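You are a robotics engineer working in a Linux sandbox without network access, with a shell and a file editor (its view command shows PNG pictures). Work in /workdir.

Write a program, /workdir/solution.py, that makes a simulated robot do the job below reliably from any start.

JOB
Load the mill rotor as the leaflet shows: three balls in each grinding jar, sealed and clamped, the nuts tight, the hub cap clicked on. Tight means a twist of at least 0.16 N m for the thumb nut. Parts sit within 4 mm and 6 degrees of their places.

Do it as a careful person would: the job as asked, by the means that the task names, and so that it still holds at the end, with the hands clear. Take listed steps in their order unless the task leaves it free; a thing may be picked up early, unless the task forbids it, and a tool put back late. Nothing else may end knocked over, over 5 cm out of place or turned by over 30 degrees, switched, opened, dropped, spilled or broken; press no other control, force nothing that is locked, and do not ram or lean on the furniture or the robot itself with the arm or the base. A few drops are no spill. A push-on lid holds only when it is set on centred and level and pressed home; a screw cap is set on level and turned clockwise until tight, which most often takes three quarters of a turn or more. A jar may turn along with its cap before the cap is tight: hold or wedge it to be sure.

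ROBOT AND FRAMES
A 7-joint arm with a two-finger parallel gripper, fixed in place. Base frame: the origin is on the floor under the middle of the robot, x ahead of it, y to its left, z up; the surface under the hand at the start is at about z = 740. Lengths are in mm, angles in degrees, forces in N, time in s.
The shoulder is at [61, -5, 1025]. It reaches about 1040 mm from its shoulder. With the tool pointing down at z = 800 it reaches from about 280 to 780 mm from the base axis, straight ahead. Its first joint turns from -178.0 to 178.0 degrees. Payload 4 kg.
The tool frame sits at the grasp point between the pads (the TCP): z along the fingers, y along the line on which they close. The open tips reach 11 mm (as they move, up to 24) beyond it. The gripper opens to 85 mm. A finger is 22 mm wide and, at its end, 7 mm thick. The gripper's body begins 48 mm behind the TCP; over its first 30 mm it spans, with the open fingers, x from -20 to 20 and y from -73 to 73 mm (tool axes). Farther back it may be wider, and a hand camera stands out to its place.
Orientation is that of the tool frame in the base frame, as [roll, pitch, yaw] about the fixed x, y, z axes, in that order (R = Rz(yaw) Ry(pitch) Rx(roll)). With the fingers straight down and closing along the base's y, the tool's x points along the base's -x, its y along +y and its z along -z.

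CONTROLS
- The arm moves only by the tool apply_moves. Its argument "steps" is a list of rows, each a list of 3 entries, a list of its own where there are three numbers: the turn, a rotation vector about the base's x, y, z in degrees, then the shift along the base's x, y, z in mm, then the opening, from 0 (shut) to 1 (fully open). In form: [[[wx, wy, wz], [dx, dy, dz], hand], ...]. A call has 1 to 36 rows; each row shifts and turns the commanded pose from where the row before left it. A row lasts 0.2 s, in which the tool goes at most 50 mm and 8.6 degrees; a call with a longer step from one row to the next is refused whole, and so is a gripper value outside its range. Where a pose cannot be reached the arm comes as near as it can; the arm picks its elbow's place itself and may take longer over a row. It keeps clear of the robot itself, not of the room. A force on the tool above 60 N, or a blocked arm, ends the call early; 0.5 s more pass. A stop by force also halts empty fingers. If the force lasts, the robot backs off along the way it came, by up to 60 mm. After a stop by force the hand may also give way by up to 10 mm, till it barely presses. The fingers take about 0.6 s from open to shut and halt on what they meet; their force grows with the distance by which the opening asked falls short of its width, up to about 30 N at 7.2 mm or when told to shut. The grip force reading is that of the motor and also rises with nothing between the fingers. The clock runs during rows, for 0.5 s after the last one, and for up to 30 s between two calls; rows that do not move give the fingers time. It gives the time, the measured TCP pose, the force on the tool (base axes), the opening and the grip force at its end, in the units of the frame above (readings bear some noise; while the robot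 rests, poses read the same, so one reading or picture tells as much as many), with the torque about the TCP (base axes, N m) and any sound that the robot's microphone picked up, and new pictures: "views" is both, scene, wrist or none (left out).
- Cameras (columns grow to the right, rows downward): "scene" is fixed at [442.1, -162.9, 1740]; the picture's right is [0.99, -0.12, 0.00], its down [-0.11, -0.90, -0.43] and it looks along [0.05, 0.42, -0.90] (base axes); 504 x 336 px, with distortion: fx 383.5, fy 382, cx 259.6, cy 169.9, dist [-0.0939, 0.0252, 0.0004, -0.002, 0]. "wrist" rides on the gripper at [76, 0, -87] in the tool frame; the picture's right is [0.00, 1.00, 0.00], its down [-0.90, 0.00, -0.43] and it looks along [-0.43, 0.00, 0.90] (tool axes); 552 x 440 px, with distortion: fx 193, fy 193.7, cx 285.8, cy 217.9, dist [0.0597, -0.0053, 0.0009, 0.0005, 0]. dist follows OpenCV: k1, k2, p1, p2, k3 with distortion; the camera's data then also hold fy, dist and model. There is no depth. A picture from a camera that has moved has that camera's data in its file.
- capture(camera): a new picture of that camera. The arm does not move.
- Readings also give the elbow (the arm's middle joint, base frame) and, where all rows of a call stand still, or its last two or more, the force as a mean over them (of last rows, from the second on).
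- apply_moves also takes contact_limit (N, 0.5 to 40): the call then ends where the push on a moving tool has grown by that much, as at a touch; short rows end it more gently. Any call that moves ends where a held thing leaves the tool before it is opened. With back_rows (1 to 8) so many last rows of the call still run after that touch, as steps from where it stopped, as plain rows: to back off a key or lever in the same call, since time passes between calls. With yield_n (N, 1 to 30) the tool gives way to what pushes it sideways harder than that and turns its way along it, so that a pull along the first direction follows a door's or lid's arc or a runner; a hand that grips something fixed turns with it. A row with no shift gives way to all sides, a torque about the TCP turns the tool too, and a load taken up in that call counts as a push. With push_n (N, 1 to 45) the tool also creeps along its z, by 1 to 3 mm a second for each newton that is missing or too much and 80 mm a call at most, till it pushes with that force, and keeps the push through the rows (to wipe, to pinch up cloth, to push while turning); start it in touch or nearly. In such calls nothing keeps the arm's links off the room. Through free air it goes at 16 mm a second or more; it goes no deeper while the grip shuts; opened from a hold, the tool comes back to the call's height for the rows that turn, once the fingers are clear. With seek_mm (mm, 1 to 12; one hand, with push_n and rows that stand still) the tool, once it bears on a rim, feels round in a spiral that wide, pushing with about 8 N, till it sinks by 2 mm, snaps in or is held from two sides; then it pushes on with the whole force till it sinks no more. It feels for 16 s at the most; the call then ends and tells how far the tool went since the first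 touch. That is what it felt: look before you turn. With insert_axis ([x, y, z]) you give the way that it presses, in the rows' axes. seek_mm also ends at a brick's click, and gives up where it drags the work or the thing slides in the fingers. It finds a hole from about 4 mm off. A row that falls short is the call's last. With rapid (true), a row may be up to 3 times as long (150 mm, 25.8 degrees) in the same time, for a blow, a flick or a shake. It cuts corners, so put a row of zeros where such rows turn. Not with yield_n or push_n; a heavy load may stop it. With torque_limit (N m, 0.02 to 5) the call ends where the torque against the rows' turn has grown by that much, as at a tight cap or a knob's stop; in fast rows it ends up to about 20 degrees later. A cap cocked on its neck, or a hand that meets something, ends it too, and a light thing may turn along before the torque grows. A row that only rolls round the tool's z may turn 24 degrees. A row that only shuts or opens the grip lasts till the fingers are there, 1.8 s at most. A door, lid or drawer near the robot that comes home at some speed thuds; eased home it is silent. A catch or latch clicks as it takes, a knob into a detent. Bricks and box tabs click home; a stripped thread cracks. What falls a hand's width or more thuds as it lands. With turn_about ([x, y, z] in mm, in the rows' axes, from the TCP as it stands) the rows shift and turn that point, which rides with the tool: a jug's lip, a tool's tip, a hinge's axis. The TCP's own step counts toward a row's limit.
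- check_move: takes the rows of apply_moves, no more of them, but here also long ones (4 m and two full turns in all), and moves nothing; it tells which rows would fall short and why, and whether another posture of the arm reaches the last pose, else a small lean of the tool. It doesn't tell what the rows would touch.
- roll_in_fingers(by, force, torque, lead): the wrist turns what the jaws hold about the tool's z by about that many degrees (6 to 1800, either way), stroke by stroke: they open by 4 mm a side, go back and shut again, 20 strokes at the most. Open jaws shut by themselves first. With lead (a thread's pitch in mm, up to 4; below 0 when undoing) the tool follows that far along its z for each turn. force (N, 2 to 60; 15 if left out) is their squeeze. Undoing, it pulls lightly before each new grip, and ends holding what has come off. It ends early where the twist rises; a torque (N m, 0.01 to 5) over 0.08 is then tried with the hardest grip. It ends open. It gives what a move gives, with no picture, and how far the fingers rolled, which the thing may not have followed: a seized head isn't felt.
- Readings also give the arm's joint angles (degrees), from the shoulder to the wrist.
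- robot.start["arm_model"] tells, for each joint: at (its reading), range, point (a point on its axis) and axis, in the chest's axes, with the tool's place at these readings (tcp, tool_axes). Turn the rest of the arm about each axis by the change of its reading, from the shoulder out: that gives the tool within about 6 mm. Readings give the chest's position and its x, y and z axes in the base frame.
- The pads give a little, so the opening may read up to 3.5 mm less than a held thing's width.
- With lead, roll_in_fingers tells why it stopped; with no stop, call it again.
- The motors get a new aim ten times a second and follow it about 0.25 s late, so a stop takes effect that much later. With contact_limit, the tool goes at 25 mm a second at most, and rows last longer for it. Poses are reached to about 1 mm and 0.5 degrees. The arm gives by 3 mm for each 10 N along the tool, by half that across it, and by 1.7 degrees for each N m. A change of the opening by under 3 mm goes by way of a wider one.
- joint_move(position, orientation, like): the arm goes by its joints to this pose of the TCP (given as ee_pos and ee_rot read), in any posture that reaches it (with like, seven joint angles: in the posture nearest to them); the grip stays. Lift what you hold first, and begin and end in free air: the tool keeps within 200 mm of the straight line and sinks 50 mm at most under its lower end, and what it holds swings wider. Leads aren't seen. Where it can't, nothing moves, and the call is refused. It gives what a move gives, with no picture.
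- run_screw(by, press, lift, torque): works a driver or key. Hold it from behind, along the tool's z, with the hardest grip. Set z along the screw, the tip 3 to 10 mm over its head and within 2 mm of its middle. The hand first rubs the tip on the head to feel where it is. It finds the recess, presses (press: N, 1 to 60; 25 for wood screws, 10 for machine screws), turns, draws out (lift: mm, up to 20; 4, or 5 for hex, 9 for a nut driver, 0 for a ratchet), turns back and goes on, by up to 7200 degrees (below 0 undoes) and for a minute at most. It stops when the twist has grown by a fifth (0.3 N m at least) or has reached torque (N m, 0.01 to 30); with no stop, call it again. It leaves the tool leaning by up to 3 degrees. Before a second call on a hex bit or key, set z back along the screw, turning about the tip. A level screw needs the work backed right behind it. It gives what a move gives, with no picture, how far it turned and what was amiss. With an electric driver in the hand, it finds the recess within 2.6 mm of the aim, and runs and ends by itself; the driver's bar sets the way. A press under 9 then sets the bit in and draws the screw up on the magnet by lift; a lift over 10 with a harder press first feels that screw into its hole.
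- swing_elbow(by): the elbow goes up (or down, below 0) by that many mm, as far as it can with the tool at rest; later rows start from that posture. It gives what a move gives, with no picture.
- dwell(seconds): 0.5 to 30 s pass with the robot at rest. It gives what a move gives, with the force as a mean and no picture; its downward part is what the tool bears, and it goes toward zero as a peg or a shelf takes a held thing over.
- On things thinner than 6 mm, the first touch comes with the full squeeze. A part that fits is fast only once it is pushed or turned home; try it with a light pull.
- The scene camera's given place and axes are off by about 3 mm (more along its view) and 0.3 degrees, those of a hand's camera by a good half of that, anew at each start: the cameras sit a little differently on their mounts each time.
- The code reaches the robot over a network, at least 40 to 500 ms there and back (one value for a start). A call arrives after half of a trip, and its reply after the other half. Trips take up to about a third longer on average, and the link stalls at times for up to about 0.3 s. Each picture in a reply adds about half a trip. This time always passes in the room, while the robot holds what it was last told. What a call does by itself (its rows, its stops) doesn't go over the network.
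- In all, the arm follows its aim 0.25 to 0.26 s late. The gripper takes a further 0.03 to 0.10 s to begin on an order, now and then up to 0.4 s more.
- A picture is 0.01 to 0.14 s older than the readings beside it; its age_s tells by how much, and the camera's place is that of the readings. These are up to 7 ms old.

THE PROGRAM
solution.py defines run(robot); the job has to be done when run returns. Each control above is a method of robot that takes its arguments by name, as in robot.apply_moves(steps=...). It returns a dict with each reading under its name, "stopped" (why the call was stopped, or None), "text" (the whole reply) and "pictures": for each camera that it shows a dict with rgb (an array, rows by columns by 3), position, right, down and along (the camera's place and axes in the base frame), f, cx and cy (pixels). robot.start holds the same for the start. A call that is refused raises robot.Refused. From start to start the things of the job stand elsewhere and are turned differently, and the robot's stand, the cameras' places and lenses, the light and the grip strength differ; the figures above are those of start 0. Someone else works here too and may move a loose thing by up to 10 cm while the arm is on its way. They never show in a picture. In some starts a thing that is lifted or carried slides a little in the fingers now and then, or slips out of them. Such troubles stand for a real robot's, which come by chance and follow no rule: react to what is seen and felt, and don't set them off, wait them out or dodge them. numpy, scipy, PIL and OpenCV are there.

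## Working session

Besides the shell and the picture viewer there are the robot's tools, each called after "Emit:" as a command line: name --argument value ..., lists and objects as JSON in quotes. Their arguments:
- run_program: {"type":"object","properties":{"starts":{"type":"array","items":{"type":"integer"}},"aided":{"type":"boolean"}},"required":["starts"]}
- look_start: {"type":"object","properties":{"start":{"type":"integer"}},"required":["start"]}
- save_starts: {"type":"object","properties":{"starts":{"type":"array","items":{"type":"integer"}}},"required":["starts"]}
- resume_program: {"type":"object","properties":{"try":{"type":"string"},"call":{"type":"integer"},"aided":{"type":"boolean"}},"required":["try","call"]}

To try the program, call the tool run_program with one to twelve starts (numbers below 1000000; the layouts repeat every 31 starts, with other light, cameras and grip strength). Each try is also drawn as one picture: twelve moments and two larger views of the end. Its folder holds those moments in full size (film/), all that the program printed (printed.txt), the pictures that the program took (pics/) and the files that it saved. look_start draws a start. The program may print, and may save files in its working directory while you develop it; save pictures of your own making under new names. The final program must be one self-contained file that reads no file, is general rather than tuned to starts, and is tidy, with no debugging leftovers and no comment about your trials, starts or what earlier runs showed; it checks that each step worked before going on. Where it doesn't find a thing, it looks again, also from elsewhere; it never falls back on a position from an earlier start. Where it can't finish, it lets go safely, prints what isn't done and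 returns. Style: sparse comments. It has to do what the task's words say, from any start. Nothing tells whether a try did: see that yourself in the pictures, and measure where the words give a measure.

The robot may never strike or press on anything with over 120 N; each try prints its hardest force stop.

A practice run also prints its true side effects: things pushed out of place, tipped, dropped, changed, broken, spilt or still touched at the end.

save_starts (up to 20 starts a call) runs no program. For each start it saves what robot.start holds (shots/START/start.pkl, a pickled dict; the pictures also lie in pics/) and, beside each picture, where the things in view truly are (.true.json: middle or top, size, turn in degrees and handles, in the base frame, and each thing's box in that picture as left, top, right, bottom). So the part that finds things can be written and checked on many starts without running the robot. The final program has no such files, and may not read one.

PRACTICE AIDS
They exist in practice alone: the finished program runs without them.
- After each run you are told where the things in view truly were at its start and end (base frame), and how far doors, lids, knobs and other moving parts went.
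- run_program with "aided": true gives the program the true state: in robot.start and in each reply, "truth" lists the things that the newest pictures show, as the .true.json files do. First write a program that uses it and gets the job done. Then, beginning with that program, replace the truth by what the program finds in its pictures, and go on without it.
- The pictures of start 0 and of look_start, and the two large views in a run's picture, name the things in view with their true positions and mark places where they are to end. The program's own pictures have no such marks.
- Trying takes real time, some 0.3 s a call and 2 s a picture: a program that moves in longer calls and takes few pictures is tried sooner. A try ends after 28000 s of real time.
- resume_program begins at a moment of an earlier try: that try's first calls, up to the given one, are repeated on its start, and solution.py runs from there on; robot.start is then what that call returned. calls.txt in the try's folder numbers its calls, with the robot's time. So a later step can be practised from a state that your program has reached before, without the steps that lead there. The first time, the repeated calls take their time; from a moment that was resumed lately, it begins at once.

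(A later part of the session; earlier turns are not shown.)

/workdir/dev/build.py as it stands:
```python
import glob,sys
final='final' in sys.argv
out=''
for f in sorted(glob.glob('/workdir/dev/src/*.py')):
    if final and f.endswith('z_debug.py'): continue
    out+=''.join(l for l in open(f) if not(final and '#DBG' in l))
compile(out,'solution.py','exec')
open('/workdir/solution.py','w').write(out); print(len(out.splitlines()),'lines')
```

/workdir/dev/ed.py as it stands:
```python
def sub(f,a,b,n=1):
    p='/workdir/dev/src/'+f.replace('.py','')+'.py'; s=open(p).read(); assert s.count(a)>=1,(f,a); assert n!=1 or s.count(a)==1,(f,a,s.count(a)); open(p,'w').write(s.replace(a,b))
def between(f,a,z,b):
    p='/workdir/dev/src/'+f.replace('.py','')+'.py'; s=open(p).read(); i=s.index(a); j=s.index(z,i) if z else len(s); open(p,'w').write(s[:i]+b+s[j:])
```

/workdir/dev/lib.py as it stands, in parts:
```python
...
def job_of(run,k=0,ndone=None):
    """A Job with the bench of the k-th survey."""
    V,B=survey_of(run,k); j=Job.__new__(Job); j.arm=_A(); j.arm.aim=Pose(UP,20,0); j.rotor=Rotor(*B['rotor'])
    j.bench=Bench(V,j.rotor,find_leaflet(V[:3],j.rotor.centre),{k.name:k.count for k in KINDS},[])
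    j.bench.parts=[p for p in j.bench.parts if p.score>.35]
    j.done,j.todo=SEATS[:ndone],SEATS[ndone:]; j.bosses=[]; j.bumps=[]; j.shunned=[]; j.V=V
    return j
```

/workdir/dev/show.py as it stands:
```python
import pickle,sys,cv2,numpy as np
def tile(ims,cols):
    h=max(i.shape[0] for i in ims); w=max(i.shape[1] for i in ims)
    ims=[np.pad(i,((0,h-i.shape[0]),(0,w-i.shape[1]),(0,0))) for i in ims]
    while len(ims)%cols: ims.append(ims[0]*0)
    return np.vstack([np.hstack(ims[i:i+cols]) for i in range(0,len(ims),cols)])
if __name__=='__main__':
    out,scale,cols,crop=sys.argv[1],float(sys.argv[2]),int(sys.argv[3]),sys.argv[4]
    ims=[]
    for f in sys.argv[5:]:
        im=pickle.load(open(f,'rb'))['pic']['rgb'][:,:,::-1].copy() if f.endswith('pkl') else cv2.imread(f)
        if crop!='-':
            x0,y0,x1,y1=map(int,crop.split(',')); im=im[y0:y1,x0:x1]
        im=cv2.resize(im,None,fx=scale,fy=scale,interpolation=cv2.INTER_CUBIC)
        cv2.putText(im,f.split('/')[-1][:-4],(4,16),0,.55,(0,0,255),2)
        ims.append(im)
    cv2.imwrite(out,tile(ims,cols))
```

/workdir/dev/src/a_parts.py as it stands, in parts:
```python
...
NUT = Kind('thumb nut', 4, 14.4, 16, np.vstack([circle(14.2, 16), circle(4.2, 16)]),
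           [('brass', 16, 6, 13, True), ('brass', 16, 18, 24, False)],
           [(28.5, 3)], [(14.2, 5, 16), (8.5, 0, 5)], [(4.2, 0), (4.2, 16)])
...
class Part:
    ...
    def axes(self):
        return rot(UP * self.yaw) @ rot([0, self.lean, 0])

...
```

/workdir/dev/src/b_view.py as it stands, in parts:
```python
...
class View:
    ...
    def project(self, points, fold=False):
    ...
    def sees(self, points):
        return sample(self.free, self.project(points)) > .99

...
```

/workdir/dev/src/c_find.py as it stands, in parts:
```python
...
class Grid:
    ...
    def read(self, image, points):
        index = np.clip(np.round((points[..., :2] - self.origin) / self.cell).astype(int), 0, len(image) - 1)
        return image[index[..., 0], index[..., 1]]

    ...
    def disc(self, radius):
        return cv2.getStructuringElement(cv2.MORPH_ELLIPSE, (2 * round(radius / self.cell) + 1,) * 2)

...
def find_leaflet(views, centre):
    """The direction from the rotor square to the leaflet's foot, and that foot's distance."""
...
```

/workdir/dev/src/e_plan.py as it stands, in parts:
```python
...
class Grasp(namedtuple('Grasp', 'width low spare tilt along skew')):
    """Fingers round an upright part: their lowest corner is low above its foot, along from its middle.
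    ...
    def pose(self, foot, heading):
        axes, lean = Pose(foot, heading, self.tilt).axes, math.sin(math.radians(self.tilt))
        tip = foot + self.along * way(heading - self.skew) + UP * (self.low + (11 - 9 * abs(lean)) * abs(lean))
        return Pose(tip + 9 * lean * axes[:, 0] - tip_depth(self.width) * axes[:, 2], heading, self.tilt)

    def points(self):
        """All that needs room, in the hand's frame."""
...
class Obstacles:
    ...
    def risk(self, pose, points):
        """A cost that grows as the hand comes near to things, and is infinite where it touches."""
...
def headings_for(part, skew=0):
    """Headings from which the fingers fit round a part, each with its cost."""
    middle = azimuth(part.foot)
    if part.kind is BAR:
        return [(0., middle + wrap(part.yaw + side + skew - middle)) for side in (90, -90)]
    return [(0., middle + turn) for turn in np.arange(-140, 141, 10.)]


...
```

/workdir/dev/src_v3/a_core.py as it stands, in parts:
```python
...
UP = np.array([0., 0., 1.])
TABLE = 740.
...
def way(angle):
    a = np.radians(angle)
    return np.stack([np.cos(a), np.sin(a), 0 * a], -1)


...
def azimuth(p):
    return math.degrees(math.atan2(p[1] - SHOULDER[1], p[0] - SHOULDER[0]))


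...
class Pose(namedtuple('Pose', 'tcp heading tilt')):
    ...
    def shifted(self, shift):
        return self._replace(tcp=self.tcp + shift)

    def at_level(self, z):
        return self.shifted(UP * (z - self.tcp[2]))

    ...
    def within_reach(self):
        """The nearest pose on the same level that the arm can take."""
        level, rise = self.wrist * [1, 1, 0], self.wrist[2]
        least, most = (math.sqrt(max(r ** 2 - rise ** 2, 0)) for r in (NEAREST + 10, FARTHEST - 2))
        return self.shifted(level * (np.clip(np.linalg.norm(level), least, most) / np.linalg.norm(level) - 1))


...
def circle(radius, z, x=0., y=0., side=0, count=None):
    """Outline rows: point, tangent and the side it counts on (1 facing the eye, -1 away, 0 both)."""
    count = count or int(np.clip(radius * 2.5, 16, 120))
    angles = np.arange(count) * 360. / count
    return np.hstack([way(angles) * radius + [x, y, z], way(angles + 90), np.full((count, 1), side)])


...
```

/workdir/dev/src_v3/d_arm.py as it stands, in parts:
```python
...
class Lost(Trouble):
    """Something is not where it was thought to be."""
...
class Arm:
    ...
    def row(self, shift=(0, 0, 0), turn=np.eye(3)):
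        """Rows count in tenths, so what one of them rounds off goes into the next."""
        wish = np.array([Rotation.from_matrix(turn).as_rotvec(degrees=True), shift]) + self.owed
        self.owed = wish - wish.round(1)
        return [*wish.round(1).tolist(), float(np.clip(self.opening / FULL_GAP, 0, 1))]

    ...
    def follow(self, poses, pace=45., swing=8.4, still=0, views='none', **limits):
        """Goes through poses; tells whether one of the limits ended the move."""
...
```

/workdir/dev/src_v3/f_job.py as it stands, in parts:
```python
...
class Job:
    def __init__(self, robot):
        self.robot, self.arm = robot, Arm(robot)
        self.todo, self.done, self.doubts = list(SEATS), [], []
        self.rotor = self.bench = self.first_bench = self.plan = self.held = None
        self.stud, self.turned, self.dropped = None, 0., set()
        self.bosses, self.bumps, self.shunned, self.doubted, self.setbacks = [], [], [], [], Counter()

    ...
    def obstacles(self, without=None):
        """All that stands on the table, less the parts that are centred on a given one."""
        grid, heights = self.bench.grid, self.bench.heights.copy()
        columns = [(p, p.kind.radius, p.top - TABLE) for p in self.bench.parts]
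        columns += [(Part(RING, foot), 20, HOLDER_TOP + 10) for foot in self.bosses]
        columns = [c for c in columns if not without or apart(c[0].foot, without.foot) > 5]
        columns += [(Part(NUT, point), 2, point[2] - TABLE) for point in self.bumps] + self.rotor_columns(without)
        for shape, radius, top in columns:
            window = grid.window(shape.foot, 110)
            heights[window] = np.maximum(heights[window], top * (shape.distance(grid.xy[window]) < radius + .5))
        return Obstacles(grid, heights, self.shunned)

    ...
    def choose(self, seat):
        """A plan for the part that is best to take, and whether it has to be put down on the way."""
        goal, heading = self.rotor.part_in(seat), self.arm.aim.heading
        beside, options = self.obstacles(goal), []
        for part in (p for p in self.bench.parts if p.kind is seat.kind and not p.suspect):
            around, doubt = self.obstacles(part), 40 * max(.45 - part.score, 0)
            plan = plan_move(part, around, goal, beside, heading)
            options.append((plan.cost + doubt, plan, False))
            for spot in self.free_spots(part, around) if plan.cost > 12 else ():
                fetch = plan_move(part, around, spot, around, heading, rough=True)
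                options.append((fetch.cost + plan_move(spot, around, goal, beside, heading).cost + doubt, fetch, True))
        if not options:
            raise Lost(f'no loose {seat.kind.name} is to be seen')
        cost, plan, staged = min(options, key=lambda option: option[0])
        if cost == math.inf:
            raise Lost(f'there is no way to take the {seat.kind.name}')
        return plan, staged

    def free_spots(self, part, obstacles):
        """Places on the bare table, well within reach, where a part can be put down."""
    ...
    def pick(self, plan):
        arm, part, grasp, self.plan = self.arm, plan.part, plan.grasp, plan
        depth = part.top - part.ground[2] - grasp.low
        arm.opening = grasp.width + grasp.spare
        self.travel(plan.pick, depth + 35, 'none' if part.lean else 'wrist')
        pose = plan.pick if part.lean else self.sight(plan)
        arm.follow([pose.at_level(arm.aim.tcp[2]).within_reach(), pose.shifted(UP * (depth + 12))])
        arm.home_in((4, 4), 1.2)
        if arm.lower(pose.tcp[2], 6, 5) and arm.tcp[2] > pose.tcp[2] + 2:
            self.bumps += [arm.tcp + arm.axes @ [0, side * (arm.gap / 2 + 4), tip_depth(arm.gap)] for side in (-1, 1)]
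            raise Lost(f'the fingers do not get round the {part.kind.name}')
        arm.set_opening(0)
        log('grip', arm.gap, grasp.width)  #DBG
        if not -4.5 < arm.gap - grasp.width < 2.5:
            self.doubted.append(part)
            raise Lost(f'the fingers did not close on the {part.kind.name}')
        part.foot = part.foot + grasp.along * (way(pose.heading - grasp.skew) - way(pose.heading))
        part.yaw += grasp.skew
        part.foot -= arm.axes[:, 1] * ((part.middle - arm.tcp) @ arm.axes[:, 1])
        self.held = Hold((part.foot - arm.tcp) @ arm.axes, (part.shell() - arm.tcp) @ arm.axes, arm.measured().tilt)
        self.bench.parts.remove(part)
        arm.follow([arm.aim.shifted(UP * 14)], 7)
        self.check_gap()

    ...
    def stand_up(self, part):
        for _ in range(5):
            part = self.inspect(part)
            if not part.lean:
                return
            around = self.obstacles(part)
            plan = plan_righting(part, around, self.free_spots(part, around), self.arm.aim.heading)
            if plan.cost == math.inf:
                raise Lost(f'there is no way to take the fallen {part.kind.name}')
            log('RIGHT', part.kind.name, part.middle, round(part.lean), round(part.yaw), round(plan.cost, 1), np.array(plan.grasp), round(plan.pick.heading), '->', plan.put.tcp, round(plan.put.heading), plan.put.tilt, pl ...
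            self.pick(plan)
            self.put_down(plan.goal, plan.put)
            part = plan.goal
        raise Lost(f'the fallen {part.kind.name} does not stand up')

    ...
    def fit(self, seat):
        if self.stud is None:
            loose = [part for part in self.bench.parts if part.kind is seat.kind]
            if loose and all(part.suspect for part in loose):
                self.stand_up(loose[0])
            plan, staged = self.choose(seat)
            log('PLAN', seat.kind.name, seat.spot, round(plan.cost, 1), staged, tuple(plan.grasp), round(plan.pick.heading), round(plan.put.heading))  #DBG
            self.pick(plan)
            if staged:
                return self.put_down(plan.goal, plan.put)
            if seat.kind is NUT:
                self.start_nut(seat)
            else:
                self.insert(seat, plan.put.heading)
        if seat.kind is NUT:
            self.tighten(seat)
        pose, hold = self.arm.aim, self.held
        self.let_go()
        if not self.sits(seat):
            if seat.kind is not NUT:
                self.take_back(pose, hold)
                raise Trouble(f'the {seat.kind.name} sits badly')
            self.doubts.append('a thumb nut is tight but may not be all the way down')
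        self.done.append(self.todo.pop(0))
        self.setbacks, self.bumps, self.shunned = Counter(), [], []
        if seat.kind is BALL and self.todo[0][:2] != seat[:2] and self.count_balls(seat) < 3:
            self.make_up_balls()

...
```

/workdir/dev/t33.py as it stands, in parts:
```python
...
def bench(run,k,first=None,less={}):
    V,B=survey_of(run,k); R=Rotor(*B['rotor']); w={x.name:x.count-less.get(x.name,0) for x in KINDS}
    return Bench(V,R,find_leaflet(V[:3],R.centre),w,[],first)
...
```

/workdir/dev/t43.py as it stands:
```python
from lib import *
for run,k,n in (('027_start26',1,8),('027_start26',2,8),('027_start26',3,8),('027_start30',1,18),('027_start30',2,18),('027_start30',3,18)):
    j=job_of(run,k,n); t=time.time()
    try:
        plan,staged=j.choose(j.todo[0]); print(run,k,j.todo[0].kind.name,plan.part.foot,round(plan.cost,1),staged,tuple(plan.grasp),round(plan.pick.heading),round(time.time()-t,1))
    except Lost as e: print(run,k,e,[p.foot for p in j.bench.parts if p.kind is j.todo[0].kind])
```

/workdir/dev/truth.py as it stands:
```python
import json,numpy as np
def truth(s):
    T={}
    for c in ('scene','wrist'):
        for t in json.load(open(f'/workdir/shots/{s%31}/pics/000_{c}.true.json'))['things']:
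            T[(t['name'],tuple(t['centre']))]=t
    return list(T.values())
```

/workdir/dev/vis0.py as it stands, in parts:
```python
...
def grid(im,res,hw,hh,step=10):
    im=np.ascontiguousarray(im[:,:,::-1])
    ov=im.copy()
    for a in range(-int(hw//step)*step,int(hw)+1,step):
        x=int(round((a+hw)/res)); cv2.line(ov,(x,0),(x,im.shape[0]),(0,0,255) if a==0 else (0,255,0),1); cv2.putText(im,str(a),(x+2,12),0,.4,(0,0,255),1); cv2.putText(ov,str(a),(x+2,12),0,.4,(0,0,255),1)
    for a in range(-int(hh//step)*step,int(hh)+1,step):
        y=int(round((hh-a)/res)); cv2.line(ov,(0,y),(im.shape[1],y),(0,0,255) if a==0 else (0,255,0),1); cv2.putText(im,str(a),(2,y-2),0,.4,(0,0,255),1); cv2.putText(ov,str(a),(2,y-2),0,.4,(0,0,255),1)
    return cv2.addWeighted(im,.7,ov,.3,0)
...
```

```bash
cd /workdir/dev; cat > t44.py <<'E'
from lib import *
j=job_of('027_start30',2,18); part=[p for p in j.bench.parts if p.kind is NUT][0]; ob=j.obstacles(part)
print(azimuth(part.foot))
for tilt in (40,48,56,64,72,80):
    g=Grasp(28.5,3,14,tilt,0,0); row=[]
    for h in range(-26,75,10):
        p=g.pose(part.foot,h)
        w=p.tcp+g.points()@p.axes.T; hit=(w[:,2]-TABLE)<=ob.grid.read(ob.maps[0],w)
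        row.append(f'{h}:{np.linalg.norm(p.wrist):.0f}/{np.linalg.norm(p.shifted(40*UP).wrist):.0f}/{ob.risk(p,g.points())}/{p.strain:.0f}'+(f'{g.points()[hit].mean(0).round()}' if hit.any() else ''))
    print(tilt,*row)
print(j.free_spots(part,ob))
E
python3 t44.py | grep -v tray
```

```text
13.80162172302038Traceback (most recent call last):
  File "/workdir/dev/t44.py", line 9, in <module>
    row.append(f'{h}:{np.linalg.norm(p.wrist):.0f}/{np.linalg.norm(p.shifted(40*UP).wrist):.0f}/{ob.risk(p,g.points())}/{p.strain:.0f}'+(f'{g.points()[hit].mean(0).round()}' if hit.any() else ''))
                                                                                                                         ^^^^^^^^
  File "/workdir/dev/src/a_core.py", line 69, in strain
    slope = math.asin(wrist[2] / span) - math.acos((span ** 2 + FOREARM ** 2 - UPPER_ARM ** 2) / (2 * span * FOREARM))
                                         ~~~~~~~~~^^^^^^^^^^^^^^^^^^^^^^^^^^^^^^^^^^^^^^^^^^^^^^^^^^^^^^^^^^^^^^^^^^^^
ValueError: math domain error
```

```bash
cd /workdir/dev; sed -i 's|/{p.strain:.0f}||' t44.py; python3 t44.py | grep -v tray
```

```text
13.80162172302038
40 -26:800/800/inf[ -16.  -30. -132.] -16:775/775/inf[ -14.  -37. -117.] -6:756/756/inf[ -11.  -44. -105.] 4:744/744/inf[-11. -51. -95.] 14:740/740/inf[ -8. -58. -91.] 24:744/744/inf[ -6. -65. -92.] 34:757/757/inf[  7.  59. -52.] 44:776/776/inf[  1.  55. -58.] 54:801/801/inf[ -0.  51. -64.] 64:831/832/inf[ -1.  50. -66.] 74:865/865/inf[ -1.  47. -68.]
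48 -26:780/779/inf[  -9.  -31. -124.] -16:750/749/inf[  -8.  -38. -109.] -6:727/726/inf[  -6.  -44. -100.] 4:713/711/inf[ -7. -49. -92.] 14:708/707/inf[ -6. -55. -89.] 24:713/712/inf[ -5. -63. -91.] 34:728/726/inf[  6.  60. -51.] 44:751/750/inf[  1.  55. -56.] 54:782/780/inf[ -0.  51. -61.] 64:817/816/inf[ -1.  49. -65.] 74:857/855/inf[ -2.  46. -66.]
56 -26:766/762/inf[  -4.  -29. -121.] -16:731/728/inf[  -4.  -37. -106.] -6:705/701/inf[ -5. -43. -96.] 4:688/685/inf[ -4. -48. -88.] 14:683/679/inf[ -5. -53. -87.] 24:689/685/inf[ -3. -61. -91.] 34:706/702/inf[  4.  44. -61.] 44:733/729/inf[  0.  55. -54.] 54:767/764/inf[ -1.  51. -60.] 64:808/805/inf[ -1.  49. -64.] 74:852/849/inf[ -2.  45. -66.]
64 -26:757/752/inf[  -1.  -25. -119.] -16:719/713/inf[  -2.  -35. -105.] -6:690/684/inf[ -4. -41. -95.] 4:672/665/inf[ -5. -47. -88.] 14:666/659/inf[ -4. -52. -85.] 24:672/666/inf[ -2. -59. -89.] 34:691/685/inf[ -2. -23. -87.] 44:721/715/inf[ -0.  55. -54.] 54:759/753/inf[ -1.  50. -59.] 64:803/798/inf[ -1.  48. -64.] 74:852/847/inf[ -2.  43. -66.]
72 -26:755/747/inf[   1.  -20. -122.] -16:715/706/inf[  -1.  -30. -111.] -6:684/675/inf[  -4.  -38. -102.] 4:664/655/inf[ -6. -45. -93.] 14:657/648/inf[ -4. -50. -84.] 24:664/655/inf[ -5. -55. -88.] 34:685/676/inf[-30. -33. -94.] 44:716/708/inf[ -4.  52. -60.] 54:757/749/inf[ -2.  49. -62.] 64:804/797/inf[ -2.  46. -64.] 74:856/849/inf[ -2.  42. -66.]
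80 -26:760/750/inf[   3.  -16. -124.] -16:718/707/inf[  -0.  -25. -119.] -6:686/674/inf[  -4.  -34. -109.] 4:665/654/inf[  -8.  -41. -104.] 14:658/647/inf[ -8. -43. -89.] 24:666/654/inf[-14. -40. -91.] 34:687/675/inf[-38. -10. -98.] 44:720/709/inf[-11.  43. -72.] 54:762/751/inf[ -7.  44. -73.] 64:811/801/inf[ -5.  42. -72.] 74:864/855/inf[ -5.  39. -74.]
[<lib.Part object at 0x7f415e22afd0>, <lib.Part object at 0x7f415e22a5d0>, <lib.Part object at 0x7f415e229b50>]
```

```bash
cd /workdir/dev; sed -i 's/np.arange(-140, 141, 10.)/np.arange(-140, 141, 5.)/' src/e_plan.py; python3 t43.py | grep -v tray
```

```text
027_start26 1 ball [594.18 137.41 740.  ] 12.1 False (16, 2, 14, 16, 6, 0) 44 3.1
027_start26 2 ball [594.41 137.57 740.  ] 10.4 False (16, 2, 14, 0, 6, 0) 44 0.8
027_start26 3 ball [594.53 137.17 740.  ] 11.1 False (16, 2, 14, 8, 6, 0) 44 0.8
027_start30 1 there is no way to take the thumb nut [array([982.61, 226.27, 740.  ])]
027_start30 2 there is no way to take the thumb nut [array([982.43, 226.6 , 740.  ])]
027_start30 3 there is no way to take the thumb nut [array([982.52, 226.6 , 740.  ])]
```

```bash
cd /workdir/dev; cat > t44.py <<'E'
from lib import *
j=job_of('027_start30',2,18); part=[p for p in j.bench.parts if p.kind is NUT][0]; H=j.bench.heights.copy(); g=j.bench.grid
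for e in (0,2,4,6,8,12):
    j.bench.heights=cv2.erode(H,g.disc(e))
    try:
        plan,staged=j.choose(j.todo[0]); print(e,round(plan.cost,1),staged,tuple(plan.grasp),round(plan.pick.heading)); last=plan
    except Lost as x: print(e,x)
L=find_leaflet(j.V[:3],j.rotor.centre); c=j.rotor.centre
for d in (10,40,70,100,130,160):
    a=np.arange(150,400,2.); P=c+(L[1]+d)*way(L[0])+a[:,None]*way(L[0]-90); h=g.read(H,P); print(d,a[h==0][[0,-1]],h[0],h[-1])
# overlay the model on pictures
ims=[]
for v in j.V:
    if not v.sees(part.foot[None])[0]: continue
    im=cv2.resize(v.picture['rgb'][:,:,::-1],None,fx=1.5,fy=1.5,interpolation=cv2.INTER_CUBIC).copy()
    m=H>0; e=m^ndimage.binary_erosion(m)
    e&=H<270
    P=np.c_[g.xy[e],TABLE+H[e]]
    for u in v.project(P): cv2.circle(im,tuple(np.round(u*1.5).astype(int)),1,(0,0,255),-1)
    ims.append(im)
cv2.imwrite('/workdir/v/a.png',tile(ims[:4],2))
E
python3 t44.py | grep -v tray
```

```text
0 there is no way to take the thumb nut
2 there is no way to take the thumb nut
4 19.7 True (28.5, 3, 14, 64, 0, 0) 34
6 16.6 True (28.5, 3, 14, 56, 0, 0) 34
8 11.6 True (28.5, 3, 14, 56, 0, 0) 34
12 11.0 True (28.5, 3, 14, 56, 0, 0) 34
10 [172. 388.] 23.510248 3.7074745
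40 [170. 302.] 74.97816 57.591236
70 [170. 300.] 128.86192 106.57647
100 [170. 300.] 180.32983 158.04439
130 [172. 300.] 231.73091 211.92815
160 [170. 302.] 275.0 263.39606
```

View /workdir/v/a.png

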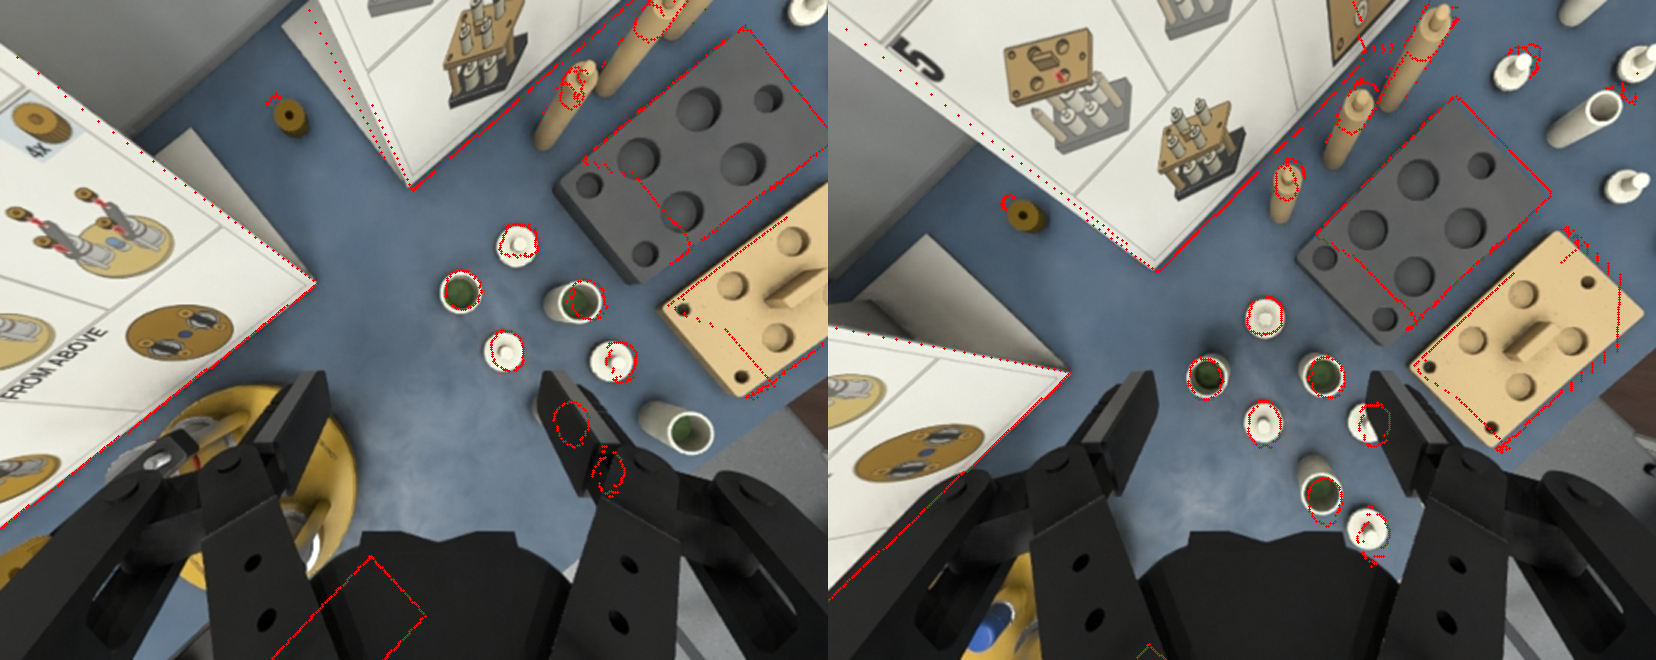

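```bash
cd /workdir/dev; cat > e8.py <<'E'
from ed import *
sub('f_job', "self.stud, self.turned, self.dropped = None, 0., set()", "self.stud, self.turned, self.dropped, self.trim = None, 0., set(), 0")
sub('f_job', '''        """All that stands on the table, less the parts that are centred on a given one."""
        grid, heights = self.bench.grid, self.bench.heights.copy()
''', '''        """All that stands on the table, less the parts that are centred on a given one."""
        grid = self.bench.grid
        heights = cv2.erode(self.bench.heights, grid.disc(self.trim if without else 0))
''')
sub('f_job', '''        if cost == math.inf:
            raise Lost(f'there is no way to take the {seat.kind.name}')
        return plan, staged
''', '''        return self.feasible(plan, cost), staged

    def feasible(self, plan, cost):
        """Where there is no way, the next plan may brush the map's rims, and is carried out by feel."""
        if cost == math.inf:
            self.trim = min(self.trim + 4, 12)
            raise Lost(f'there is no way to take the {plan.part.kind.name}')
        return plan
''')
sub('f_job', '''            if plan.cost == math.inf:
                raise Lost(f'there is no way to take the fallen {part.kind.name}')
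''', '''            self.feasible(plan, plan.cost)
''')
sub('f_job', '''        arm.follow([pose.at_level(arm.aim.tcp[2]).within_reach(), pose.shifted(UP * (depth + 12))])
''', '''        way_down = [pose.at_level(arm.aim.tcp[2]).within_reach(), pose.shifted(UP * (depth + 12))]
        if arm.follow(way_down, 5, contact_limit=6) if self.trim else arm.follow(way_down):
            raise Lost(f'the hand does not get down to the {part.kind.name}')
''')
sub('f_job', "self.setbacks, self.bumps, self.shunned = Counter(), [], []", "self.setbacks, self.bumps, self.shunned, self.trim = Counter(), [], [], 0")
E
python3 e8.py; sed -i 's/j.shunned=\[\]; j.V=V/j.shunned=[]; j.trim=0; j.V=V/' lib.py; python3 t43.py | grep -v tray; python3 build.py
```

```text
027_start26 1 ball [594.18 137.41 740.  ] 12.1 False (16, 2, 14, 16, 6, 0) 44 4.2
027_start26 2 ball [594.41 137.57 740.  ] 10.4 False (16, 2, 14, 0, 6, 0) 44 0.9
027_start26 3 ball [594.53 137.17 740.  ] 11.1 False (16, 2, 14, 8, 6, 0) 44 1.0
027_start30 1 there is no way to take the thumb nut [array([982.61, 226.27, 740.  ])]
027_start30 2 there is no way to take the thumb nut [array([982.43, 226.6 , 740.  ])]
027_start30 3 there is no way to take the thumb nut [array([982.52, 226.6 , 740.  ])]
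1756 lines
```

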